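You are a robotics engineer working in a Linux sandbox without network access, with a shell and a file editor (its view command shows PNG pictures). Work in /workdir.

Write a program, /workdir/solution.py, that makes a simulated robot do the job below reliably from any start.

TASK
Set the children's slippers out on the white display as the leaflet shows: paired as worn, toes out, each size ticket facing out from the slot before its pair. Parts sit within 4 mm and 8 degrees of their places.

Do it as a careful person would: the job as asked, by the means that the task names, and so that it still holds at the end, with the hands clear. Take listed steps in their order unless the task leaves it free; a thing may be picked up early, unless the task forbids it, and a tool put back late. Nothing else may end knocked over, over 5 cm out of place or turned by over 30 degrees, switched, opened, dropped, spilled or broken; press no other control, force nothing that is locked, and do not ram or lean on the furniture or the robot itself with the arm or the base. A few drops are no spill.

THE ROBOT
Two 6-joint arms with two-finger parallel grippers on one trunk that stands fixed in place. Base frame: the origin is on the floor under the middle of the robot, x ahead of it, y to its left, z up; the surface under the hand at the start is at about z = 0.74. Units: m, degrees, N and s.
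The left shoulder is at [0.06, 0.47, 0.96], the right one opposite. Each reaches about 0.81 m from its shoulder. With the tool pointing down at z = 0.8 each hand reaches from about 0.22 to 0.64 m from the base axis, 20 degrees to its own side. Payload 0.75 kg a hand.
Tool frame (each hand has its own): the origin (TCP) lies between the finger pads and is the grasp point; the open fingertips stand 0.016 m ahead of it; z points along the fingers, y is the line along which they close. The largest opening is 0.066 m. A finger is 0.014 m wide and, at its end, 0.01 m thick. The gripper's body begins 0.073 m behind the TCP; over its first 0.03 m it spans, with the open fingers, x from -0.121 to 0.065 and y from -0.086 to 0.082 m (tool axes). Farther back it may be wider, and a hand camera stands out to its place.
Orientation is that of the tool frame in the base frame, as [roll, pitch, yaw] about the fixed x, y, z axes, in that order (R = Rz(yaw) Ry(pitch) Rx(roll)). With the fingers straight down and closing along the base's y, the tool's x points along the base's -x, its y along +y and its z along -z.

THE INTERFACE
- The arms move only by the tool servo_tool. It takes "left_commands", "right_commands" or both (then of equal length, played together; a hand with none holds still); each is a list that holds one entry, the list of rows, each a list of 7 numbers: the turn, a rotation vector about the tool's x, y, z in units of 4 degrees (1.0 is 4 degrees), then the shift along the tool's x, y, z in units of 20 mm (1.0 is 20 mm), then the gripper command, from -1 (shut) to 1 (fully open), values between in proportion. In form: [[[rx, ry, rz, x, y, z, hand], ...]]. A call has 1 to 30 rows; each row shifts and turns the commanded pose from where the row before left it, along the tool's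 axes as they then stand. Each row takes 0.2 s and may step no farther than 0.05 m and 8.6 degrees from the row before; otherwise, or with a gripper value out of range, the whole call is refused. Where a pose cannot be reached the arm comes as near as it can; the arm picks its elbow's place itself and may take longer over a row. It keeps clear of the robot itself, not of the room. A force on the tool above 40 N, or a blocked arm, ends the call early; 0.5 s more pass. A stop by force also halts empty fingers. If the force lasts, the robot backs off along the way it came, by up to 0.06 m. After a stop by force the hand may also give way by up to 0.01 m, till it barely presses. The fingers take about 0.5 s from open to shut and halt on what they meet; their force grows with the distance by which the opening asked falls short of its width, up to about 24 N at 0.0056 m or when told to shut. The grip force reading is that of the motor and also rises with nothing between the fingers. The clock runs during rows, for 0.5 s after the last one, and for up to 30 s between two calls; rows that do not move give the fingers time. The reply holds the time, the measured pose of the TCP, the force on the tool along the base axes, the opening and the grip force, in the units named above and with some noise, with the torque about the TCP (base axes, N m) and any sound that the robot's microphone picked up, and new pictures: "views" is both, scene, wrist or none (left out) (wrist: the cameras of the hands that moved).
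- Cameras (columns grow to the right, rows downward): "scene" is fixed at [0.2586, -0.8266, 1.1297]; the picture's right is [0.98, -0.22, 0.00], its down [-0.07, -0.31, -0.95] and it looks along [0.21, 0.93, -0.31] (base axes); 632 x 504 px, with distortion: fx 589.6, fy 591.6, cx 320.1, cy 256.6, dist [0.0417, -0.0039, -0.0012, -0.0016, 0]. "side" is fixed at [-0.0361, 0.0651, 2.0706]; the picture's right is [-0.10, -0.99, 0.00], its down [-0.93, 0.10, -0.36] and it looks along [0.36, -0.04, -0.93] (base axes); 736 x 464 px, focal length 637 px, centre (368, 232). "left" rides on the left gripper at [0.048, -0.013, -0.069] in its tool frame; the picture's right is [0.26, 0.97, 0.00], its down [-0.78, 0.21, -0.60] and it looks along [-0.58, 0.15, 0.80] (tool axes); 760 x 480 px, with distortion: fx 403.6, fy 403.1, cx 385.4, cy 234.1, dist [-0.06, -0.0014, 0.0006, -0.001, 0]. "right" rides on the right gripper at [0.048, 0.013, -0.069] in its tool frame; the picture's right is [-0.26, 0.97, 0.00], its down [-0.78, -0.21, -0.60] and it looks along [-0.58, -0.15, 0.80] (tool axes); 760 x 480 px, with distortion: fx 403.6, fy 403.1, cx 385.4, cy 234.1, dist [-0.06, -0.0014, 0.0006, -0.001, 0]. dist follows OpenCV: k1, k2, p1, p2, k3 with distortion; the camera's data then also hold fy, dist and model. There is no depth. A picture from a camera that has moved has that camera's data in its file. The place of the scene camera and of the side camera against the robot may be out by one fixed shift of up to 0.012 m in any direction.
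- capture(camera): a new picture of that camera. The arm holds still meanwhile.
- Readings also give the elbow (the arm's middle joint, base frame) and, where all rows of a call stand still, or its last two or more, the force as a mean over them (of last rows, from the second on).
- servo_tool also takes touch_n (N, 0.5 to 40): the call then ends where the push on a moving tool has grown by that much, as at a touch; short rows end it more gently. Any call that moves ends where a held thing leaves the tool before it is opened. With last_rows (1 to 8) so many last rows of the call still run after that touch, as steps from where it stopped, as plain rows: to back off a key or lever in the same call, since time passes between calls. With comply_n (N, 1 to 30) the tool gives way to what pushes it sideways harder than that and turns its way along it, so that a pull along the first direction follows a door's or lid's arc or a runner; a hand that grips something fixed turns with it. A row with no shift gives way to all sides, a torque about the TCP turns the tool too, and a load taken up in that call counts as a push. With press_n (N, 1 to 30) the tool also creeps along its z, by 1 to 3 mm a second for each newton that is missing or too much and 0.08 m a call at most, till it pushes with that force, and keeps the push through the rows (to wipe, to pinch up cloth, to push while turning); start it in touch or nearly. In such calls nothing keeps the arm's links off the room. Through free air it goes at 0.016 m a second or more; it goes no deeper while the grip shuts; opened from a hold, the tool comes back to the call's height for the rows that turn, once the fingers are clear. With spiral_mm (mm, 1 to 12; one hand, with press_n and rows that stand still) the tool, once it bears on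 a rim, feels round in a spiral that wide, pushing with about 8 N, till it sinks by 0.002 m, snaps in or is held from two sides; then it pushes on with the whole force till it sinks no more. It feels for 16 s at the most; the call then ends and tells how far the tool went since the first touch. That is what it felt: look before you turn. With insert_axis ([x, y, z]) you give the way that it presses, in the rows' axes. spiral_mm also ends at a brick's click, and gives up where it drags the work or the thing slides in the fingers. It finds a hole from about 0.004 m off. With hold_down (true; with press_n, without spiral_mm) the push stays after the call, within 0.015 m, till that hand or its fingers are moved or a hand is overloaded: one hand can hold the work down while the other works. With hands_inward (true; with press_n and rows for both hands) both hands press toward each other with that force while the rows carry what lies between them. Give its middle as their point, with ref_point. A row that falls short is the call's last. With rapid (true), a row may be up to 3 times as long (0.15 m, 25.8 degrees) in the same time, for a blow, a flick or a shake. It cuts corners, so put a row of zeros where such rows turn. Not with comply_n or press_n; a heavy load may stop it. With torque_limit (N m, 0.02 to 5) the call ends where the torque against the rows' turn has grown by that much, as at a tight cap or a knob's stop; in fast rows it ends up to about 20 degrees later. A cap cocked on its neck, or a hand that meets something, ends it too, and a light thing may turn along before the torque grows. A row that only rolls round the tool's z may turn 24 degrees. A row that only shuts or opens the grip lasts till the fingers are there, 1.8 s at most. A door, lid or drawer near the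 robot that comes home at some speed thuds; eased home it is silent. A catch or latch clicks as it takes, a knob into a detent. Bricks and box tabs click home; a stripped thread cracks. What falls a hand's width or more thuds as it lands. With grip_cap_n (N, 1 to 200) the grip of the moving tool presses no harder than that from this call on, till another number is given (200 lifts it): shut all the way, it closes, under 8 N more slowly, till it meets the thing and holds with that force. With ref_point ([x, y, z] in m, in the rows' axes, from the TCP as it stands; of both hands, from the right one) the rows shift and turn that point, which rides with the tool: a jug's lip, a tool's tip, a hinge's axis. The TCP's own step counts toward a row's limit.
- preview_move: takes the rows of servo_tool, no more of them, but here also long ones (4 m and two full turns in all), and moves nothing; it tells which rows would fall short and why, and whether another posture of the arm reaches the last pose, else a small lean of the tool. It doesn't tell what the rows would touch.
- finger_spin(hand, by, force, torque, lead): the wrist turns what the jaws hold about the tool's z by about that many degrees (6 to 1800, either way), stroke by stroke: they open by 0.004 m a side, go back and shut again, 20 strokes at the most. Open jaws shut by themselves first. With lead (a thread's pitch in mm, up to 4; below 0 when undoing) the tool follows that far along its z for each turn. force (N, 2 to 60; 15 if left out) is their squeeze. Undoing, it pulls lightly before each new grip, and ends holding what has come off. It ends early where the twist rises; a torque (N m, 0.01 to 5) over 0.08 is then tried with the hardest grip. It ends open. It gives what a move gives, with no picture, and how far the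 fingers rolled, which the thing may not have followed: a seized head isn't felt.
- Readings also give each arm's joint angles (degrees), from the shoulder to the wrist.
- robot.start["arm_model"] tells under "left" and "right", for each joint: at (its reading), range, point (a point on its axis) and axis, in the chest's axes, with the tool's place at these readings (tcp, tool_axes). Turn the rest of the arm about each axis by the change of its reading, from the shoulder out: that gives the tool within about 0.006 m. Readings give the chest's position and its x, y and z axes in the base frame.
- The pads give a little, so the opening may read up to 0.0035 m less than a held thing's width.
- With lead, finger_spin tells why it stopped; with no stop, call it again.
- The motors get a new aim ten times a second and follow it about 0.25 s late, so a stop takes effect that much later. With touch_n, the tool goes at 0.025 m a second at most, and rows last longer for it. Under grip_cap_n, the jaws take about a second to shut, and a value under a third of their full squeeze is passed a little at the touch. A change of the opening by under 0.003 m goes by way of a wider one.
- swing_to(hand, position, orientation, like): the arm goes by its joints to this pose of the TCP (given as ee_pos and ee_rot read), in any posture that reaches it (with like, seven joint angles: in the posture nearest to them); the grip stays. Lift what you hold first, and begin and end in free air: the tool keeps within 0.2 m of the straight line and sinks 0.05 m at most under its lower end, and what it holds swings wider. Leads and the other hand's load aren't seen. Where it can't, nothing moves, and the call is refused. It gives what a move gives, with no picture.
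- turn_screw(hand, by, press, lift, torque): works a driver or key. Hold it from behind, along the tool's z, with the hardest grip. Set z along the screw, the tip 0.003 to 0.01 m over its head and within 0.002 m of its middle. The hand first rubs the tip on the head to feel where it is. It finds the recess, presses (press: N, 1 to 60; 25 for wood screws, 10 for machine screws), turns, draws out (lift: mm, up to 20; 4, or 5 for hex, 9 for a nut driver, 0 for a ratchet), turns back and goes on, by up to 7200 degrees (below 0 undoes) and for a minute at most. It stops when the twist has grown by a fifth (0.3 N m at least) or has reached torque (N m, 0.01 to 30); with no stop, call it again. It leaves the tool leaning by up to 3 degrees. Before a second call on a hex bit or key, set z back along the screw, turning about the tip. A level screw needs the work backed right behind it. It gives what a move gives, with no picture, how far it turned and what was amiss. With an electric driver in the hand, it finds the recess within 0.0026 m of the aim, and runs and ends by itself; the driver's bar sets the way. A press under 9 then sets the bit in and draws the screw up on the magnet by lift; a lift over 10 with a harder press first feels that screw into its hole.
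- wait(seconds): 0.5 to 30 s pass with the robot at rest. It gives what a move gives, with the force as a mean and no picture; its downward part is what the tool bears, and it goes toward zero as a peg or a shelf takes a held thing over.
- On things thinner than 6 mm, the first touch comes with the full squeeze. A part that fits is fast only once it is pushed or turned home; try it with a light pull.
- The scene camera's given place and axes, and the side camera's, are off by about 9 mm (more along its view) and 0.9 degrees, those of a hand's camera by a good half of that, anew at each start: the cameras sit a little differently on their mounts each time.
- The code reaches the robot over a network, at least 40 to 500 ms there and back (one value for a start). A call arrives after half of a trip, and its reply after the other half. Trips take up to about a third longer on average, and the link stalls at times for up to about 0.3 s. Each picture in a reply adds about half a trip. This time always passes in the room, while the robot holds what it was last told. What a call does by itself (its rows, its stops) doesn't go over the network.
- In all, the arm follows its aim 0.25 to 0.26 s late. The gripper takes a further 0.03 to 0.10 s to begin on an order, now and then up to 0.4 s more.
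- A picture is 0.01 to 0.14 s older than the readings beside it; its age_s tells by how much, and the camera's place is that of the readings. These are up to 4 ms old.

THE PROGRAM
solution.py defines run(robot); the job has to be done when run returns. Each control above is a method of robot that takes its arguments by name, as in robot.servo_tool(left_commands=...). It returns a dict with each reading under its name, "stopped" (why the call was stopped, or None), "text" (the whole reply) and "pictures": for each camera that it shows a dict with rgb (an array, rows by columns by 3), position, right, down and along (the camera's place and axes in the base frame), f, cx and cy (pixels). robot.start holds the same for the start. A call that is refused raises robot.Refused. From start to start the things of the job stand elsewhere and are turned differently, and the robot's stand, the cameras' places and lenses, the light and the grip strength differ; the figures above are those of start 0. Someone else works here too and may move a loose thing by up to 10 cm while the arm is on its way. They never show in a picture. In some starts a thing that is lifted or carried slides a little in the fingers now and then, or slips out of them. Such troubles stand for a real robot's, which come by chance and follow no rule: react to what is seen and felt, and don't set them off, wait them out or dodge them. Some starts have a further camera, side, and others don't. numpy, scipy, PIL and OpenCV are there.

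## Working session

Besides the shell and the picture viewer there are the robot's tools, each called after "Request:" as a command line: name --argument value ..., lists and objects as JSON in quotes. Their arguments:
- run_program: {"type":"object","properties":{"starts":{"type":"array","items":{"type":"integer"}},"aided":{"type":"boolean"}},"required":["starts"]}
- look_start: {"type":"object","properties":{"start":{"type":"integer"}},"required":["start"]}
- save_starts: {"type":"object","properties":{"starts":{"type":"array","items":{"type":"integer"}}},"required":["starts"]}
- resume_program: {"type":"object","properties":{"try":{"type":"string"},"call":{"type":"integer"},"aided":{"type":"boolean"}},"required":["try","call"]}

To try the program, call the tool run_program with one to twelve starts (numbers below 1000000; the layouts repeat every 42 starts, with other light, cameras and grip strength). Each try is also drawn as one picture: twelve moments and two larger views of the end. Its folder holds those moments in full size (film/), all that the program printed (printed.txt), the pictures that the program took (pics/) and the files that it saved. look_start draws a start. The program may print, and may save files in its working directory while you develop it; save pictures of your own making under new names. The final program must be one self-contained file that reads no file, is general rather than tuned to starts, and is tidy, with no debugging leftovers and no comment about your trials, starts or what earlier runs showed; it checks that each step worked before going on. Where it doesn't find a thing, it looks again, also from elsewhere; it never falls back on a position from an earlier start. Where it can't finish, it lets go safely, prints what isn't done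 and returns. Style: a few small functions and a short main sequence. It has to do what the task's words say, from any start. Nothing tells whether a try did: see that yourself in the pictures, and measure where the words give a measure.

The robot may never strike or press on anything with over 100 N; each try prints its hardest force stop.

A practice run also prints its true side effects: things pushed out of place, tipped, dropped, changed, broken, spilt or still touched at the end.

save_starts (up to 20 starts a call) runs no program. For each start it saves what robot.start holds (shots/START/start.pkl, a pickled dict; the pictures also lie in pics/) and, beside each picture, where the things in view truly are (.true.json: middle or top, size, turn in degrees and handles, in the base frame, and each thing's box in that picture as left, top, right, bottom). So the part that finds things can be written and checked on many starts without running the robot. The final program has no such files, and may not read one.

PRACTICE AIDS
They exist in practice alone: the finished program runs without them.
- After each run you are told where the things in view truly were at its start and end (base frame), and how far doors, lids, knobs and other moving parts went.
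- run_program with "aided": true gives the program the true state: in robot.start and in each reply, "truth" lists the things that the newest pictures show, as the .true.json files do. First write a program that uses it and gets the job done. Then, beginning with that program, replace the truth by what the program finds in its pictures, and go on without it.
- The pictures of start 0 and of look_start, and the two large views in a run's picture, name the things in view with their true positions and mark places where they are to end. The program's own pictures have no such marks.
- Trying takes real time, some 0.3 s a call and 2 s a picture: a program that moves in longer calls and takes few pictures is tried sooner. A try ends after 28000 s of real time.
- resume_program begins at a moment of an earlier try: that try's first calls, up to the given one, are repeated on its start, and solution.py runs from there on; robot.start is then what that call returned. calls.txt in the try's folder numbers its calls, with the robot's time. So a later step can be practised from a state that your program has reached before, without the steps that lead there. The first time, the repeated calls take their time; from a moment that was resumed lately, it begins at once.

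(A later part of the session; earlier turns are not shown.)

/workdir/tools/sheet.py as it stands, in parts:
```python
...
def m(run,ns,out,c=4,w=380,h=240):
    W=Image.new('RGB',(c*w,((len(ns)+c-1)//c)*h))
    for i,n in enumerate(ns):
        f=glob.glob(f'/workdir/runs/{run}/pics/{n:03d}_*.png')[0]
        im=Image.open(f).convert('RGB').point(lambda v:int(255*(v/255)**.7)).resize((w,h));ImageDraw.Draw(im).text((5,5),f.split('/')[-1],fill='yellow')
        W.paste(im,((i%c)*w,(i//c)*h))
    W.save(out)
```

```bash
cd /workdir; cat src/c_vision.py; cat tools/sheet.py; cat tools/dv.py; cat tools/plain.py; cat dev2.py
```

```text
# ---------------------------------------------------------------- pictures

class View:
    """A hand camera's picture with the place it was taken from."""

    def __init__(self, picture, frame):
        self.rgb, self.frame = np.asarray(picture["rgb"], np.uint8), frame
        self.lens = np.array([[picture["f"], 0, picture["cx"]],
                              [0, picture.get("fy", picture["f"]), picture["cy"]], [0, 0, 1.0]])
        self.dist = np.array(picture.get("dist", np.zeros(5)), float)
        self.shade = cv2.GaussianBlur(np.log(self.rgb.astype(np.float32) + 15), (0, 0), 0.8)
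        self.free = np.zeros(self.rgb.shape[:2], np.uint8)
        self.free[3:-3, 3:-3] = 1

    @property
    def eye(self):
        return self.frame[:3, 3]

    def hide(self, points, margin=9):
        """Takes the outline round these points out of the picture."""
        pixels = self.project(points, limit=3.0)
        pixels = pixels[pixels[:, 0] > -9000].astype(np.int32)
        if len(pixels) > 2:
            hull = cv2.convexHull(pixels)
            cv2.fillConvexPoly(self.free, hull, 0)
            cv2.polylines(self.free, [hull], True, 0, 2 * margin)

    def project(self, points, limit=1.3):
        local = (points - self.eye) @ self.frame[:3, :3]
        x, y = np.moveaxis(local[..., :2] / np.maximum(local[..., 2:], 1e-6), -1, 0)
        k1, k2, p1, p2, _ = self.dist
        square = np.minimum(x * x + y * y, 1.7)
        scale = 1 + k1 * square + k2 * square ** 2
        plane = np.stack([x * scale + 2 * p1 * x * y + p2 * (square + 2 * x * x),
                          y * scale + p1 * (square + 2 * y * y) + 2 * p2 * x * y], -1)
        pixels = plane * np.diag(self.lens)[:2] + self.lens[:2, 2]
        return np.where((np.hypot(x, y) < limit)[..., None], pixels, -9999).astype(np.float32)

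    def sample(self, points):
        """Log colours at a table of points, and which of them are in sight."""
        pixels = self.project(points)
        return (cv2.remap(self.shade, pixels, None, cv2.INTER_LINEAR),
                cv2.remap(self.free, pixels, None, cv2.INTER_NEAREST) > 0)

    def slopes(self, pixels):
        return cv2.undistortPoints(np.reshape(pixels, (-1, 1, 2)).astype(float), self.lens, self.dist)[:, 0]

    def rays(self, pixels):
        slopes = self.slopes(pixels)
        return unit(np.c_[slopes, np.ones(len(slopes))] @ self.frame[:3, :3].T)

    def on_level(self, rays, z):
        return self.eye + rays * (z - self.eye[2]) / np.minimum(rays[:, 2:], -0.05)


def find_edges(view, points, normals, darker, reach):
    """How far along its normal an edge lies from each point, and how sure that is.

    Where darker is set, only those edges count that turn darker along the normal.
    """
    pixel = norm(points - view.eye, axis=1) / view.lens[0, 0]
    span = np.maximum(reach, 2.5 * pixel)[:, None]
    steps = np.linspace(-1, 1, 31) * span
    shade, seen = view.sample(points[:, None] + steps[..., None] * normals[:, None])
    change = np.gradient(shade, axis=1)
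    slope = np.where(darker[:, None], np.maximum(-change[..., :2].sum(2), 0), norm(change, axis=2)) * pixel[:, None] / (span / 15)
    peaks = (slope[:, 1:-1] >= slope[:, :-2]) & (slope[:, 1:-1] > slope[:, 2:])
    rated = peaks * np.minimum(slope[:, 1:-1], 0.3) * np.exp(-np.linspace(-1.2, 1.2, 29) ** 2)
    rows, best = np.arange(len(points)), rated.argmax(1) + 1
    before, peak, after = (slope[rows, best + i] for i in (-1, 0, 1))
    fraction = np.clip((after - before) / (4 * peak - 2 * before - 2 * after + 1e-9), -0.5, 0.5)
    sure = np.clip(peak / 0.08 - 0.25, 0, 1) * peaks.any(1)
    return steps[rows, best] + fraction * span[:, 0] / 15, sure, seen.all(1), pixel


class Loft:
    """A smooth body, given as rings of points; its edges are its outline as seen."""

    def __init__(self, rings):
        self.points = rings
        around = np.roll(rings, -1, 1) - np.roll(rings, 1, 1)
        self.normals = unit(np.cross(around, np.gradient(rings, axis=0)))

    def edges(self, eye):
        facing = np.sum(unit(eye - self.points) * self.normals, -1)
        both, found = np.dstack([self.points, self.normals, facing]), []
        for one, other in ((both[1:], both[:-1]), (both, np.roll(both, 1, 1))):
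            crossing = one[..., 6] * other[..., 6] < 0
            one, other = one[crossing], other[crossing]
            found.append(one + (other - one) * one[:, 6:] / (one[:, 6:] - other[:, 6:]))
        found = np.vstack(found)
        return found[:, :3], unit(found[:, 3:6]), np.zeros(len(found), bool)


class Wire:
    """Straight edges, given as lines through corners in mm. A bright face lies to their left."""

    def __init__(self, lines, step):
        points, ways = [], []
        for line in lines:
            for start, end in zip(np.array(line[:-1]) * MM, np.array(line[1:]) * MM):
                count = int(norm(end - start) / (step * MM)) + 2
                points.append(start + (np.arange(count)[:, None] + 0.5) / count * (end - start))
                ways.append(np.tile(unit(end - start), (count, 1)))
        self.points, self.ways = np.vstack(points), np.vstack(ways)

    def edges(self, eye):
        return self.points, unit(np.cross(self.ways, eye - self.points)), np.ones(len(self.points), bool)


class Card:
    """A box standing on its frame's origin, with a bright label on the face toward -x; sizes in mm."""

    def __init__(self, size, label):
        half, parts = np.array(size) / 2, []
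        for along, one, other in ((1, 2, 0), (2, 0, 1)):
            for a, b in grid((1, -1), (1, -1)):
                faces, way = np.eye(3)[[one, other]] * [[a], [b]], np.eye(3)[along] * half
                middle = faces.sum(0) * half + half * UP
                parts.append((Wire([[middle - way, middle + way]], 2), faces))
        corners = [(-half[0], y, z) for y, z, _ in rim(*label, 0)][::-1]
        for side, step in zip(zip(corners, corners[1:]), (0.5, 2, 0.5, 2)):
            parts.append((Wire([side], step), [[-1, 0, 0], [0, 0, 0]]))
        self.points, self.ways = (np.vstack([getattr(wire, name) for wire, _ in parts]) for name in ("points", "ways"))
        self.faces = np.vstack([np.tile(faces, (len(wire.points), 1, 1)) for wire, faces in parts])

    def edges(self, eye):
        facing = np.sort(np.einsum("nki,ni->nk", self.faces, unit(eye - self.points)), axis=1)
        shown = (facing[:, 1] > 0) & ((facing[:, 0] <= 0) | (facing[:, 0] > 0.4))
        return self.points[shown], unit(np.cross(self.ways, eye - self.points))[shown], ~self.faces[shown, 1].any(1)


def edge_misses(shape, frame, views, reach, relief):
    """For each edge point in sight: place, normal, distance to the edge seen, sureness, pixel size.

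    Also tells how many there would be if nothing stood in front of them.
    """
    found, offered = [np.zeros((0, 9))], 0
    for view in views:
        points, normals, darker = shape.edges(apply(inv(frame), view.eye))
        points, normals = apply(frame, points), normals @ frame[:3, :3].T
        shown = view.sample(points[None])[1][0]
        offered += shown.sum()
        if relief is not None:
            shown[shown] = relief.in_sight(points[shown], view.eye)
        if shown.any():
            miss, sure, seen, pixel = find_edges(view, points[shown], normals[shown], darker[shown], reach)
            found.append(np.c_[points[shown], normals[shown], miss, sure, pixel][seen])
    return np.vstack(found), offered


Fit = namedtuple("Fit", "frame support")
STANDING = np.r_[0.02, 0.02, 0.0007, 0.2 * DEG, 0.2 * DEG, 20 * DEG]
RESTING = np.r_[0.002, 0.002, 0.001, 0.5 * DEG, 0.5 * DEG, 3 * DEG]
LOOSE = np.r_[0.02, 0.02, 0.01, np.full(3, 15 * DEG)]


def fit(shape, start, views, reaches, relief=None, spread=STANDING):
    """Moves a shape onto its edges, sought within each of the reaches (mm) in turn.

    Spread tells how freely it shifts and turns; support is the share of its edges that are met.
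    """
    frame = start
    for reach in reaches:
        found, offered = edge_misses(shape, frame, views, reach * MM, relief)
        points, normals, (miss, sure, pixel) = found[:, :3], found[:, 3:6], found[:, 6:].T
        slopes = np.c_[normals, np.cross(points - frame[:3, 3], normals)] * spread
        step, gone = np.zeros(6), offset(start, frame) / spread
        for _ in range(4):
            weighted = slopes.T * sure / ((0.3 * reach * MM + pixel) ** 2 + (miss - slopes @ step) ** 2) / 8
            step = np.linalg.solve(weighted @ slopes + np.eye(6), weighted @ miss - gone)
        frame = moved(frame, step * spread)
    met = sure * np.exp(-((miss - slopes @ step) / (min(0.7, reach ** 2 / 5) * MM + pixel)) ** 2)
    return Fit(frame, met.sum() / (max(len(met), 0.75 * offered) + 10))


MAP_CELL, MAP_X, MAP_Y = 0.004, np.arange(0.2, 0.9, 0.004), np.arange(-0.68, 0.68, 0.004)


def mosaic(views, z):
    """The table from above: what most of the steep views show at this height."""
    points = grid(MAP_X, MAP_Y, [z]).reshape(len(MAP_X), len(MAP_Y), 3)
    layers = []
    for view in views:
        shade, seen = view.sample(points)
        layers.append(np.where((seen & (unit(view.eye - points)[..., 2] > 0.6))[..., None], shade, np.inf))
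    layers = np.sort(layers, axis=0)
    middle = np.take_along_axis(layers, np.isfinite(layers).sum(0, keepdims=True) // 2, 0)[0]
    return np.where(np.isfinite(middle), middle, np.median(middle[np.isfinite(middle[..., 0])], axis=0))


def search(picture, patches, yaws, count):
    """The places on the table, well apart, where a mosaic best shows a pattern.

    Each patch is two corners in mm, and weights for the mean log colour between them.
    """
    scores, places, reach = [], [], np.arange(-110, 111) * MAP_CELL / MM
    for yaw in yaws:
        spots = (grid(reach, reach) @ turn(2, yaw)[:2, :2]).reshape(len(reach), len(reach), 2)
        masks = [np.all((spots >= low) & (spots < high), axis=2) for low, high, _ in patches]
        kernel = sum(mask[..., None] * np.array(patch[2]) / mask.sum() for mask, patch in zip(masks, patches))
        scores.append(sum(cv2.filter2D(picture[..., k], -1, kernel[..., k], borderType=cv2.BORDER_REPLICATE) for k in range(3)))
    scores = np.array(scores)
    for _ in range(count):
        k, i, j = np.unravel_index(scores.argmax(), scores.shape)
        places.append(pose([MAP_X[i], MAP_Y[j], TABLE_Z], turn(2, yaws[k])))
        scores[:, np.hypot(MAP_X[:, None] - MAP_X[i], MAP_Y - MAP_Y[j]) < 0.08] = -np.inf
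    return places
from PIL import Image, ImageDraw
import glob
def m(run,ns,out,c=4,w=380,h=240):
    W=Image.new('RGB',(c*w,((len(ns)+c-1)//c)*h))
    for i,n in enumerate(ns):
        f=glob.glob(f'/workdir/runs/{run}/pics/{n:03d}_*.png')[0]
        im=Image.open(f).convert('RGB').point(lambda v:int(255*(v/255)**.7)).resize((w,h));ImageDraw.Draw(im).text((5,5),f.split('/')[-1],fill='yellow')
        W.paste(im,((i%c)*w,(i//c)*h))
    W.save(out)
import sys,glob,pickle,time,os;sys.path.insert(0,'/workdir/tools')
for f in sorted(glob.glob('/workdir/src/[a-y]_*.py')): exec(compile(open(f).read(),f,'exec'))
exec(open('/workdir/dev0.py').read())
from mont import mont
from tr import truth,start
def gam(im,g=.65): return (255*(im/255.)**g).astype(np.uint8)
def log(run):
    if os.path.exists(rdir(run)+'log.pkl'): return pickle.load(open(rdir(run)+'log.pkl','rb'))
    return list(records(run))
def records(run):
    for n in sorted(glob.glob(rdir(run)+'logs*.pkl')):
        f=open(n,'rb')
        while f.peek(1): yield pickle.load(f)
class Fake:
    def __init__(s,st): s.start=st
    def capture(s,camera): return s.r
def shots_of(L,st=None):
    R=Fake(L[0] if st is None else start(st));A={h:Arm(R,h) for h in SIDES};out=[]
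    for r in L:
        h=next(iter(r['pictures']))
        if h not in A or r['tag']=='start': continue
        a=A[h];a.reply=R.r=r;out.append(take_shot(a));out[-1].picture['r']=r
    return list(A.values()),out
def dev(s):
    v=develop(s);v.r=s.picture['r'];v.tag=v.r['tag'];v.side=s.arm.side;v.shot=s;return v
def replay(L,st=0,errors=ERR0):
    A,S=shots_of(L,st)
    for a in A: a.errors=errors[a.side]
    return [dev(s) for s in S]
def loadrun(run):
    L=log(run);A,S=shots_of(L);f=rdir(run)+'err.pkl'
    if not os.path.exists(f): calibrate(A,S[:26]);pickle.dump([a.errors for a in A],open(f,'wb'))
    for a,e in zip(A,pickle.load(open(f,'rb'))): a.errors=e
    T={}
    for r in L[:27]:
        for t in r.get('truth') or []: T[t['name']]=t
    return A,[dev(s) for s in S],T
def dots(im,v,P,c=(0,255,255),s=1,o=(0,0)):
    for u in v.project(P): cv2.circle(im,tuple(int(x) for x in np.round((u-o+.5)*s-.5)),0,c,-1)
def bgr(v): return gam(v.rgb[...,::-1]).copy()
def out(ims,cols,w=1520,name='a'): cv2.imwrite(f'/workdir/v/{name}.png',mont(ims,cols,w))
np.set_printoptions(precision=2,suppress=True,linewidth=160)
def rdir(run): return sorted(glob.glob(f'/workdir/runs/{run}*/'),key=len)[0]
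U=np.r_[np.full(6,DEG),np.full(3,MM),np.full(3,DEG)]
R17=['017_start7','017_start40','017_start3','017_start36']
def loadstate(run):
    L=log(run);A,S=shots_of(L);e,w,d=pickle.load(open(rdir(run)+'state.pkl','rb'));sc=Scene();sc.__dict__.update(d)
    for a,x,y in zip(A,e,w): a.errors=x;a.white=y
    return A,S,sc
def outline(im,v,shape,frame,relief=None,c=(0,255,255)):
    p,n,_=shape.edges(apply(inv(frame),v.eye));p=apply(frame,p)
    if relief is not None: p=p[relief.in_sight(p,v.eye)]
    dots(im,v,p,c)
def moves(run,a=0,b=9999):
    for m in pickle.load(open(rdir(run)+'moves.pkl','rb')):
        if a<=m['n']<=b: print(m['n'],m['side'][0],m['t'],len(m['way']),'goal',(m['way'][-1][:3,3]*1e3).round(1) if m['way'] else '-','err',(offset(m['way'][-1],m['tool'])/U[6:]).round(1) if m['way'] else (m['tool'][:3,3]*1e3).round(1),'lead',(m['lead']/DEG).round(1),'F',m['force'],m['width'],(m['stopped'] or '')[:60])
def timeline(run,tol=.0015):
    last={}
    for r in log(run):
        for t in r.get('truth') or []:
            n=t['name']
            if not('small' in n or 'ticket' in n or 'tray' in n): continue
            if n in last and (norm(np.subtract(t['centre'],last[n]['centre']))>tol or abs(t['yaw']-last[n]['yaw'])>1.5) and r['tag'] not in('held',): print(r.get('n'),r['tag'],n.replace('small ',''),last[n]['centre'],'->',t['centre'],t['yaw'],t.get('tilt'),'(seen',last[n]['n'],')')
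            if r['tag'] not in('held',): last[n]=dict(t,n=r.get('n'))
def tkey(T,k): return next((t for t in T if k[0] in t['name'] and (k[1]+'-foot' in t['name'] and 'small' in t['name'] or k[1]=='ticket' and 'size ticket' in t['name'])),None)
def tframe(t): return pose([*t['centre'][:2],t['foot_top_z'][0]],turn(2,np.radians(t['yaw']-90)))
def align(sc,T):
    K=[k for k in sc.things if tkey(T,k)];P=np.array([tframe(tkey(T,k))[:3,3] for k in K]);Q=np.array([sc.things[k][:3,3] for k in K]);ok=norm(Q-P-np.median(Q-P,0),axis=1)<.011
    R=Rotation.align_vectors(Q[ok]-Q[ok].mean(0),P[ok]-P[ok].mean(0))[0].as_matrix();X=pose(Q[ok].mean(0)-R@P[ok].mean(0),R)
    return X,{k[0][:2]+k[1][0].upper():round(float(e),1) for k,e in zip(K,norm(apply(X,P)-Q,axis=1)*1e3)}
def states(run): return pickle.load(open(rdir(run)+'states.pkl','rb'))
def state_at(run,n):
    st=[s for s in states(run) if s['n']<=n][-1];sc=Scene();sc.__dict__.update(st['scene']);A=[]
    for a in st['arms']:
        x=Arm.__new__(Arm);x.__dict__.update(a);A.append(x)
    A[0].other,A[1].other=A[1],A[0]
    return sc,A
def views_of(run,test=lambda r:True):
    A={a.side:a for a in state_at(run,99999)[1]}
    for r in records(run):
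        if r['tag']=='start' or not test(r): continue
        a=A[next(iter(r['pictures']))];a.reply=r;s=Shot(a,dict(r['pictures'][a.side],r=r),a.joints(),a.read('grip_width'));yield dev(s)
def sk(k): return k[0][:2]+k[1][0].upper()
def rviews(run,test=lambda r:True,base=None):
    src=base or open(rdir(run)+'from.txt').read().strip('/').split('/')[-1]
    A={a.side:a for a in state_at(src,99999)[1]}
    for r in records(run):
        if r['tag']=='start' or not test(r): continue
        a=A[next(iter(r['pictures']))];a.reply=r;s=Shot(a,dict(r['pictures'][a.side],r=r),a.joints(),a.read('grip_width'));yield dev(s)
def crop(v,p,r=90,s=2,im=None):
    u=v.project(np.array([p]))[0];im=bgr(v) if im is None else im
    return cv2.warpAffine(im,np.array([[s,0,s*(r-u[0])],[0,s,s*(r-u[1])]],float),(2*r*s,2*r*s))
def tdesc(f):
    m=(f@TICKET_MIDDLE)[:3,3];return '%s n%s up%s'%((m*1e3).round(0),(-f[:3,0]).round(2),f[:3,2].round(2))
def rstate(run,n):
    S=states(run);st=[s for s in S if s['n']<=n];st=st[-1] if st else S[0];sc=Scene();sc.__dict__.update(st['scene']);A=[]
    for a in st['arms']:
        x=Arm.__new__(Arm);x.__dict__.update(a);A.append(x)
    A[0].other,A[1].other=A[1],A[0]
    return sc,A

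def sdesc(f): return '%s %s'%(((f@pose(.025*UP))[:3,3]*1e3).round(0),Rotation.from_matrix(f[:3,:3]).as_euler('ZYX',degrees=True).round(0))
def bench(f):
    st,rs,key,t,fr=pickle.load(open(f,'rb'));sc=Scene();sc.__dict__.update(st['scene']);A={};V=[]
    for a in st['arms']:
        x=Arm.__new__(Arm);x.__dict__.update(a);A[x.side]=x
    for r in rs:
        a=A[next(iter(r['pictures']))];a.reply=r;V.append(dev(Shot(a,dict(r['pictures'][a.side],r=r),a.joints(),a.read('grip_width'))))
    return sc,list(A.values()),V,key,t,fr
def gap(a,b): e=offset(a@SLIPPER_MIDDLE,b@SLIPPER_MIDDLE);return norm(e[:3])*1e3,norm(e[3:])/DEG
# rebuild shots from the pictures of a plain (unlogged) run
import sys,glob,pickle,os,json,time
for f in sorted(glob.glob('/workdir/src/[a-y]_*.py')): exec(compile(open(f).read(),f,'exec'))
from PIL import Image
class Fake:
    def __init__(s,st): s.start=st
def pic(f):
    d=json.load(open(f[:-4]+'.json'));d['rgb']=np.array(Image.open(f).convert('RGB'));return d
def base_start(st): return pickle.load(open(f'/workdir/shots/{st}/start.pkl','rb'))
def load(run,st):
    R=Fake(base_start(st));A={h:Arm(R,h) for h in SIDES};A['left'].other,A['right'].other=A['right'],A['left'];S={}
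    for f in sorted(glob.glob(f'/workdir/runs/{run}_start{st}/pics/*.png'),key=lambda f:int(os.path.basename(f).split('_')[0])):
        n,h=os.path.basename(f)[:-4].split('_');n=int(n)
        if n==0 or h not in A: continue
        p=pic(f);a=A[h];S[n]=Shot(a,p,a.inverse(camera_frame(p)@inv(a.lens_mount)),0.066)
    return list(A.values()),S
def bearings(run,st):
    A,S=load(run,st);f=f'/workdir/runs/{run}_start{st}/off.pkl';scene=Scene()
    if os.path.exists(f):
        e,w,d=pickle.load(open(f,'rb'));scene.__dict__.update(d)
        for a,x,y in zip(A,e,w): a.errors,a.white=x,y
    else:
        read_survey(scene,A,list(S.values())[:26]);pickle.dump(([a.errors for a in A],[a.white for a in A],scene.__dict__),open(f,'wb'))
    return A,S,scene
def fmt(e): return np.round(np.r_[e[:3]*1e3,np.degrees(e[3:])],1).tolist()
def show(f): return (f[:3,3].round(3).tolist(),Rotation.from_matrix(f[:3,:3]).as_euler('xyz',degrees=True).round(0).tolist())
def calibrated(run,st):
    A,S=load(run,st);scene=Scene();e,w,d=pickle.load(open(f'/workdir/runs/{run}_start{st}/cal.pkl','rb'));scene.__dict__.update(d)
    for a,x,y in zip(A,e,w): a.errors,a.white=x,y
    return A,S,scene
def plain_runs(): return [(os.path.basename(os.path.dirname(f)).split('_start')[0],int(os.path.dirname(f).split('_start')[1])) for f in sorted(glob.glob('/workdir/runs/*/cal.pkl'))]


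# ======== dev wrapper
import pickle, time, os, glob, traceback, inspect as _insp
class _Log:
    def append(s,r):
        s.k=getattr(s,'k',0)+1
        with open('logs_%02d.pkl'%(s.k//25),'ab') as f: pickle.dump(r,f)
LOG=_Log();MOVES=[];STATES=[];CTX={}
def fmt(e): return np.round(np.r_[e[:3]*1e3,np.degrees(e[3:])],1).tolist()
def sk(k): return k[0][:2]+k[1][0].upper()
def note(*a):
    r=CTX['robot'];open('notes.txt','a').write('%d %.0f '%(r.n,r.last['time_s'])+' '.join(map(str,a))+'\n')
class Spy:
    def __init__(s,robot,n=0): s.robot=robot;s.start=s.last=robot.start;s.Refused=robot.Refused;s.n=n;LOG.append(dict(s.start,tag='start'));s.k=0
    def servo_tool(s,**k): s.n+=1;s.last=s.robot.servo_tool(**k);return s.last
    def swing_to(s,**k): s.n+=1;s.last=s.robot.swing_to(**k);return s.last
    def wait(s,**k): s.n+=1;s.last=s.robot.wait(**k);return s.last
    def capture(s,**k):
        s.n+=1;r=s.robot.capture(**k);st=[f.function for f in _insp.stack(0)[1:8]]
        tag=next((f for f in st if f not in('take_shot','look','look_at','<listcomp>')),'')
        LOG.append(dict(s.last,pictures=r['pictures'],truth=r.get('truth'),tag=tag,n=s.n,key=CTX.get('key')));return r
def save(): pickle.dump(MOVES,open('moves.pkl','wb'));pickle.dump(STATES,open('states.pkl','wb'))
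_follow=Arm.follow
def follow(self,tools,rest=0,**o):
    a=self.aim;r=_follow(self,tools,rest,**o)
    MOVES.append(dict(side=self.side,n=self.robot.n,aim=self.aim,before=a,way=list(tools),reading=self.reading(),q=self.joints(),tool=self.tool,lead=self.lead.copy(),force=self.read('ft_force'),width=self.read('grip_width'),stopped=self.reply['stopped'],t=self.reply['time_s'],text=self.reply['text']))
    return r
Arm.follow=follow
def snap(scene,arms):
    STATES.append(pickle.loads(pickle.dumps(dict(n=arms[0].robot.n,scene=scene.__dict__,arms=[{k:({x:y for x,y in v.items() if x!='pictures'} if k=='reply' else v) for k,v in a.__dict__.items() if k not in('robot','other')} for a in arms]))))
_advance,_carry,_inspect,_look_for,_let_go=advance,carry,inspect,look_for,let_go
def advance(scene,arms,keys):
    snap(scene,arms);CTX['scene']=scene
    if len(STATES)==1: pickle.dump(([a.errors for a in arms],[a.white for a in arms],scene.__dict__),open('state.pkl','wb'));note(len(scene.things),'things')
    return _advance(scene,arms,keys)
def carry(scene,key,leg):
    z=leg.hold.frame[:3,2];CTX['key']=key
    note('carry',sk(key),leg.arm.side,'%d/%d'%(round(np.degrees(np.arcsin(-z[0]))),round(np.degrees(np.arctan2(z[1],-z[2])))),scene.things[key][:3,3].round(3),'->',leg.place[:3,3].round(3));_carry(scene,key,leg)
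def inspect(scene,arms,key):
    b=scene.things[key];CTX['key']=key;_inspect(scene,arms,key)
    note('  seen',sk(key),'change',fmt(offset(b,scene.things[key])),*(['ERR',fmt(offset(scene.goal(key),scene.things[key])),scene.in_place(key)] if norm(offset(scene.goal(key),scene.things[key])[:3])<.02 else []))
def look_for(scene,arms,key):
    CTX['key']=key;note('look_for',sk(key));_look_for(scene,arms,key);f=scene.things[key];note('  found',f[:3,3].round(3),'tilt %.0f'%np.degrees(np.arccos(min(1,f[2,2]))))
_cu=check_unmoved
def check_unmoved(scene,key,view):
    with open('last.pkl','ab') as f: pickle.dump(dict(key=key,scene=scene.__dict__,n=CTX['robot'].n),f)
    return _cu(scene,key,view)
_gauge=gauge_ticket
def gauge_ticket(scene,arm):
    h=arm.held;f=_gauge(scene,arm);m=moved(scene.goal(arm.load),.014*UP)
    note('    gauge slip',fmt(offset(arm.tool@h,arm.tool@arm.held)),*(['mouth',fmt(offset(m,f))] if norm(offset(m,f)[:3])<.03 else []),(arm.reply['stopped'] or '')[30:70]);return f
_Trouble=Trouble.__init__
def _ti(s,m): note('TROUBLE',m);_Trouble(s,m)
Trouble.__init__=_ti
def restore(robot,run,n):
    best=None
    for d in glob.glob(f'/workdir/runs/{run}_*/'):
        if not os.path.exists(d+'states.pkl'): continue
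        for st in pickle.load(open(d+'states.pkl','rb')):
            gap=sum(np.abs(np.subtract(a['reply'][a['side']+'_joint angles'],robot.start[a['side']+'_joint angles'])).max() for a in st['arms'])+.01*abs(max(a['reply']['time_s'] for a in st['arms'])-robot.start['time_s'])
            if best is None or gap<best[0]: best=gap,st,d
    gap,st,d=best;spy=CTX['robot']=Spy(robot,st['n']);scene=Scene();scene.__dict__.update(st['scene']);arms=[]
    for k in SLIPPERS: scene.patterns.setdefault(k,np.zeros(VAMPS[k].size))
    for a in st['arms']:
        arm=Arm.__new__(Arm);arm.adrift=False;arm.__dict__.update(a);arm.robot=spy;arms.append(arm)
    arms[0].other,arms[1].other=arms[1],arms[0];note('restored',d,st['n'],'gap %.2f'%gap);open('from.txt','w').write(d)
    return spy,scene,arms
_run=run
def run(robot):
    CTX['robot']=Spy(robot)
    try: _run(CTX['robot'])
    except SystemExit: pass
    except Exception: traceback.print_exc()
    finally: save()
```

```bash
cd /workdir; ls runs/042_start91/pics | grep png | tr '\n' ' '; python3 -c "
import sys;sys.path.insert(0,'tools')
from sheet import m
m('042_start91',[412,416,419,422,426,430,447,451],'/workdir/v/r42a.png',c=2,w=760,h=480)
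" ; cat src/e_ways.py; cat src/h_plan.py
```

```text
374_left.png 381_left.png 384_left.png 387_left.png 390_left.png 393_left.png 396_left.png 412_left.png 416_left.png 419_left.png 422_left.png 426_left.png 430_left.png 434_left.png 437_left.png 440_left.png 443_left.png 447_left.png 451_left.png 455_left.png 458_left.png 461_left.png 464_left.png 468_left.png 472_left.png 

# ---------------------------------------------------------------- getting about

HEADROOM = 0.026
Shot = namedtuple("Shot", "arm picture joints opening")


def raised(arm, tool, height):
    """The pose lifted, and drawn in toward the shoulder if the arm needs that."""
    inward = unit((arm.shoulder - tool[:3, 3]) * [1, 1, 0])
    options = [moved(tool, height * (UP + share * inward)) for share in (0, 0.08, 0.16, 0.3, 0.6)]
    return next((option for option in options if arm.reaches(option, tool)), None)


def way_out(tool):
    """The steepest direction that does not take a finger toward what lies between them."""
    return unit(UP - tool[2, 1] * tool[:3, 1])


def backed(tool, distance=0.055):
    return moved(tool, distance * way_out(tool))


def find_way(arm, relief, start, end, points):
    """The lowest free way, up, across and down, for the gripper and its load, or None."""
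    for first, last in sorted(itertools.product((0, 0.03, 0.05, 0.07, 0.09, 0.12, 0.18), repeat=2), key=sum):
        up, over = raised(arm, start, first) if first else start, raised(arm, end, last) if last else end
        if up is None or over is None or min(relief.clearance(tool, points, wide=True) for tool in (up, over)) < HEADROOM:
            continue
        middle = arm.sweep(up, over)
        if all(relief.clearance(tool, points, wide=True) >= HEADROOM for tool in middle):
            return (between(start, up) + [up] if first else []) + middle + ([over] + between(over, end) if last else [])
    return None


def move(arm, relief, goal, load=()):
    way = find_way(arm, relief, arm.goal, goal, np.vstack([gripper_points(arm.opening), *load]))
    if way is None:
        raise Trouble(f"no free way for the {arm.side} arm")
    arm.realign()
    arm.lead = np.zeros(6)
    arm.go(way)


def park(arm, relief):
    if norm(offset(arm.goal, arm.home)) > 0.01:
        move(arm, relief, arm.home)


def travel(arm, relief, goal, load=()):
    """Moves one arm over the table, with the other out of its way."""
    park(arm.other, relief)
    move(arm, relief, goal, load)


def take_shot(arm):
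    return Shot(arm, arm.robot.capture(camera=arm.side)["pictures"][arm.side], arm.joints(), arm.read("grip_width"))


def develop(shot):
    """The view of a shot, placed by the arm's calibration, with the fingers taken out."""
    arm, given = shot.arm, camera_frame(shot.picture)
    view = View(shot.picture, arm.camera(shot.joints, given, arm.errors))
    view.shade -= arm.white
    view.tool = arm.correction(shot.joints, arm.errors) @ given @ inv(arm.lens_mount)
    for finger in finger_points(shot.opening):
        view.hide(apply(view.tool, finger))
    return view


def look(arm):
    return develop(take_shot(arm))


def aim_camera(arm, target, distance, slant, bearing, roll):
    """The tool pose that shows the target a little above the fingers.

    The camera stands off by slant toward bearing; roll is where its picture's foot points.
    """
    along = -turn(2, bearing) @ turn(1, slant) @ UP
    right = unit(np.cross(turn(2, roll)[:, 0], along))
    axes = np.c_[right, np.cross(along, right), along] @ turn(0, -8 * DEG)
    return pose(target - distance * along, axes) @ inv(arm.lens_mount)


def viewpoints(arm, relief, frame, side, distance):
    """Tool poses that show a thing, with a cost that favours those from this side of it and along its length."""
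    target, side, now = frame[:3, 3] + 0.025 * UP, frame[:3, :3] @ unit(np.array(side)), arm.inverse(arm.tool)
    bearings = [np.arctan2(way[1], way[0]) for way in (arm.shoulder - target, side)[:1 + (side[2] < 0.97)]]
    found, points = [], gripper_points(FULL_OPENING)
    for slant, bearing, roll in grid(np.arange(0, 70, 10) * DEG, bearings, np.arange(0, 360, 20) * DEG):
        tool = aim_camera(arm, target, distance, slant, bearing, heading(frame) + roll)
        if arm.reaches(tool) and relief.clearance(tool, points, wide=True) > HEADROOM:
            askew, q = norm(side - turn(2, bearing) @ turn(1, slant) @ UP), arm.inverse(tool)
            stretch = max(36 - q[2] / DEG, 0) / 5  # the readings are poor where the elbow is nearly straight
            found.append((4 * askew + abs(np.sin(roll)) + 0.5 * np.abs(q - now).max() + stretch ** 2, arm, tool))
    return found


def look_at(arms, relief, frame, side=UP, distance=0.21, unlike=()):
    """The best view of a place that these arms can take, and that differs from some earlier ones."""
    choices = [(cost, arm, tool) for one in arms for cost, arm, tool in viewpoints(one, relief, frame, side, distance)
               if all(norm(offset(tool, view.tool)[3:]) > 30 * DEG for view in unlike)]
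    if not choices:
        raise Trouble("no arm has a view of that place")
    _, arm, tool = min(choices, key=lambda choice: choice[0])
    arm.opening = FULL_OPENING
    travel(arm, relief, tool)
    arm.go([], rest=2)
    return look(arm)


# ---------------------------------------------------------------- planning

Hold = namedtuple("Hold", "frame width cost firm")  # frame: of the tool, in that of the thing
Leg = namedtuple("Leg", "arm hold place")
GRAZING = 40  # the cost of a grip whose fingers brush another thing
# Where the fingertips take a right slipper (x, y, z), the height about which they lean, and its width there; mm.
WAISTS = {"pink": (0, -0.6, 15, 11, 55), "purple": (0, -1.0, 21, 15.5, 58),
          "black": (-3, -1.3, 25, 17, 59), "grey": (-10, -0.9, 29, 25, 59)}
TIP = pose([-0.002, 0, -FINGERTIP])
LENS = np.array([0.048, 0, -0.069])
LEANING, WALL_GAP = 7 * DEG, 0.001


def slipper_holds(kind, foot):
    """Grips across the waist: from the toe's side or the heel's, pitched that way and leaning aside."""
    x, y, z, pivot, width = np.array(WAISTS[kind]) * MM
    holds = []
    for end, pitch, lean in grid((1, -1), (0, 12, 24, 34, 42, 50, 56), np.arange(-36, 37, 6)):
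        if end == 1 or (pitch <= 24 and abs(lean) <= 18):
            slanted = turn(2, np.pi * (end == 1)) @ turn(1, -pitch * DEG) @ POINTING_DOWN
            frame = (pose([x + 0.004 * (pitch > 30), FEET[foot] * y, pivot], turn(0, lean * DEG))
                     @ pose([0, 0, z - pivot + 0.004 * (abs(lean) / 36) ** 2], slanted) @ TIP)
            holds.append(Hold(frame, width, (pitch / 35) ** 2 + (lean / 16) ** 2 + 0.2 * (end < 0), True))
    return holds


def side_holds(kind):
    """Grips on the sole and the vamp of a slipper that lies on its side; the deeper past its middle, the better."""
    height = np.interp(40 / KINDS[kind].length, HEIGHT_STATIONS, KINDS[kind].heights) * MM
    return [Hold(pose([0.02, 0, height / 2], turn(0, side * np.pi / 2))
                 @ pose([0, 0, -depth * MM], turn(2, end) @ turn(1, -pitch * DEG) @ POINTING_DOWN) @ TIP,
                 height, 8 + (pitch / 35) ** 2 + ((8 - depth) / 8) ** 2, False)
            for side, depth, end, pitch in grid((1, -1), (8, 0, -8, -16), (0, np.pi), (0, 20, 40))]


def firm_holds():
    """Grips on a ticket's two side edges, from the front."""
    return [Hold(pose([0, 0, 0.033], turn(1, -pitch * DEG) @ POINTING_DOWN) @ pose([-0.005, 0, -0.014]),
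                 0.0495, ((pitch - 25) / 20) ** 2, True) for pitch in np.arange(0, 60, 5)]


def tip_holds():
    """Grips on two opposite edges of a ticket by the very fingertips, from all round; best if the camera sees its face."""
    holds = []
    for crosswise, pitch, roll, along in grid((0, 1), np.arange(-180, 180, 15) * DEG, (0, np.pi), (-1, 0, 1)):
        axes = turn(1, -pitch) @ POINTING_DOWN @ turn(2, roll)
        corners = np.array([[-0.002, 0, FINGERTIP], [0.006, 0, FINGERTIP]]) @ axes.T
        deepest = corners[np.argmax(corners[:, 0] * np.sin(pitch))]
        frame = TICKET_MIDDLE @ pose(axes=turn(0, crosswise * np.pi / 2)) @ pose(0.012 * along * UP - deepest, axes)
        edge_on = abs(unit(apply(inv(TICKET_MIDDLE) @ frame, LENS))[0]) < 0.45
        holds.append(Hold(frame, 0.0495 - 0.008 * crosswise, 7 + 2 * abs(along) + crosswise + 5 * edge_on, False))
    return holds


def grip_cost(arm, fixtures, relief, tool, hands):
    """What speaks against a tool pose: a stretched arm or wrist, and things in the way of the gripper, opened wider and wider."""
    if tool[2, 2] > -0.35 or not arm.reaches(tool) or not arm.reaches(backed(tool), tool):
        return np.inf
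    way = [backed(tool, gap) for gap in (0, 0.015, 0.035)]
    if any(fixtures.clearance(step, hands[0]) < MM for step in way):
        return np.inf
    q = np.array([arm.inverse(tool), arm.inverse(backed(tool))])
    spare = np.minimum(q - JOINT_LOW, JOINT_HIGH - q).min(0) / DEG
    cost = (max(q[0, 1] / DEG - 58, 0) / 6) ** 2 + np.sum((np.maximum(9 - spare[3:], 0) / 3) ** 2)
    for points, price in zip(hands, (GRAZING, 6, 2)):
        clearance = min(relief.clearance(step, points) for step in way)
        if clearance < MM:
            return cost + price * (1 - 12 * clearance)
    return cost


def is_free(relief, key, place):
    """Whether a thing can stand there, with a little room round it."""
    body = SKINS[key][::7]
    return relief.clearance(place, (body + 0.002 * unit(body)) * [1, 1, 0]) > -0.003


def slipper_stops(scene, key):
    """The free places for a slipper, along the tray and in the middle of each bay."""
    stops = [scene.tray @ pose([0, y, TRAY_FLOOR], turn(2, yaw)) for y, yaw in grid(np.arange(-0.345, 0.35, 0.015), (0, np.pi))]
    stops += [scene.display @ pose([0.08, y * MM, DECK_Z], turn(2, np.pi)) for y in BAYS.values()]
    relief = scene.relief([key])
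    return [stop for stop in stops if is_free(relief, key, stop)]


def tipped_stops(scene, key, stops):
    """Free poses in which a slipper stands on an edge of its sole, and from which it settles on the sole."""
    rolls, relief = [turn(0, angle * DEG) for angle in (-40, 40)], scene.relief([key])
    tipped = [stop @ pose(-(SKINS[key] @ roll[2]).min() * UP, roll) for stop in stops for roll in rolls]
    return [stop for stop in tipped if relief.clearance(stop, SKINS[key]) > -0.003]


def leaning_stops(scene, places, quarters=(0,), sides=(0,)):
    """Poses in which a ticket leans on the inside of the tray's far wall: on some of its edges, face out or in."""
    foot = TRAY_INSIDE[0] - WALL_GAP - 0.0015 / np.cos(LEANING) - 0.0217 * np.tan(LEANING)
    return [scene.tray @ pose([foot, y, TRAY_FLOOR + 0.0015 * np.sin(LEANING)], turn(1, LEANING))
            @ pose((0.021 + 0.004 * (quarter % 2)) * UP, turn(0, quarter * np.pi / 2) @ turn(2, side * np.pi))
            @ inv(TICKET_MIDDLE)
            for y, quarter, side in grid(places, quarters, sides)]


def lying_stops(scene):
    """Poses in which a ticket lies flat in the tray, face up or down."""
    return [scene.tray @ pose([0, y, TRAY_FLOOR + 0.0015], turn(2, yaw * DEG) @ turn(1, pitch * DEG)) @ inv(TICKET_MIDDLE)
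            for y, yaw, pitch in grid((-0.25, 0, 0.25), (0, 90, 180, 270), (90, -90))]


def cheapest(scene, arms, key, goal, holds, stops):
    """The cost of the best way of a thing to a goal, and its legs; at a stop between them it is gripped anew."""
    fixtures, relief = scene.relief(scene.things), scene.relief([key])
    grips = list(itertools.product(arms, holds))
    hands = {width: [gripper_points(min(width + 0.011, FULL_OPENING) + room) for room in (0, 0.004, 0.008)]
             for width in {hold.width for hold in holds}}

    def costs(place):
        return [hold.cost + 3 + grip_cost(arm, fixtures, relief, place @ hold.frame, hands[hold.width]) for arm, hold in grips]

    places = [scene.things[key], goal]
    table = np.array([costs(place) for place in places])
    table[1, [not hold.firm for _, hold in grips]] = np.inf
    if table.max(0).min() > 6 and np.isfinite(table.min(1)).all():
        places += stops
        table = np.vstack([table] + [costs(place) for place in places[2:]])
    legs = np.maximum(table[:, None], table[None]) + 0.1 * np.minimum(table[:, None], table[None])
    totals, before = dijkstra(np.where(np.isfinite(legs.min(2)), legs.min(2), 0), indices=0, return_predecessors=True)
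    route, node = [], 1
    while np.isfinite(totals[1]) and node:
        route.insert(0, Leg(*grips[legs[before[node], node].argmin()], places[node]))
        node = before[node]
    return totals[1], route


def plan_slipper(scene, arms, key):
    if not is_free(scene.relief([key]), key, scene.goal(key)):
        return np.inf, []
    holds, stops = slipper_holds(*key), slipper_stops(scene, key)
    if scene.things[key][2, 2] < np.cos(50 * DEG):
        holds, stops = holds + side_holds(key[0]), stops + tipped_stops(scene, key, stops)
    return cheapest(scene, arms, key, scene.goal(key), holds, stops)


def plan_ticket(scene, arms, key):
    stops = leaning_stops(scene, np.arange(-0.24, 0.25, 0.02))
    upright = cheapest(scene, arms, key, scene.goal(key), firm_holds(), stops)
    if upright[0] < GRAZING:
        return upright
    stops += leaning_stops(scene, (-0.25, 0, 0.25), range(4), (0, 1)) + lying_stops(scene)
    return cheapest(scene, arms, key, scene.goal(key), firm_holds() + tip_holds(), stops)


def plan(scene, arms, key):
    return (plan_slipper if key in SLIPPERS else plan_ticket)(scene, arms, key)


def plan_aside(scene, arms, key):
    """The legs that take a slipper to the nearest free stop."""
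    stops = sorted(slipper_stops(scene, key), key=lambda stop: norm(offset(scene.things[key], stop)))
    return cheapest(scene, arms, key, stops[0], slipper_holds(*key), stops)[1] if stops else []


def in_the_way(scene, arms, key, cost):
    """The neighbours, farther out on the deck, without which a slipper could be gripped much better."""
    goal, found = scene.goal(key), []
    for other in [other for other in SLIPPERS if other in scene.things and abs(scene.goal(other)[1, 3]) > abs(goal[1, 3])]:
        if norm(offset(goal, scene.things[other])[:3]) < 0.1:
            frame = scene.things.pop(other)
            found += [other] * bool(plan(scene, arms, key)[0] < min(cost - 1.5, GRAZING))
            scene.things[other] = frame
    return found
```

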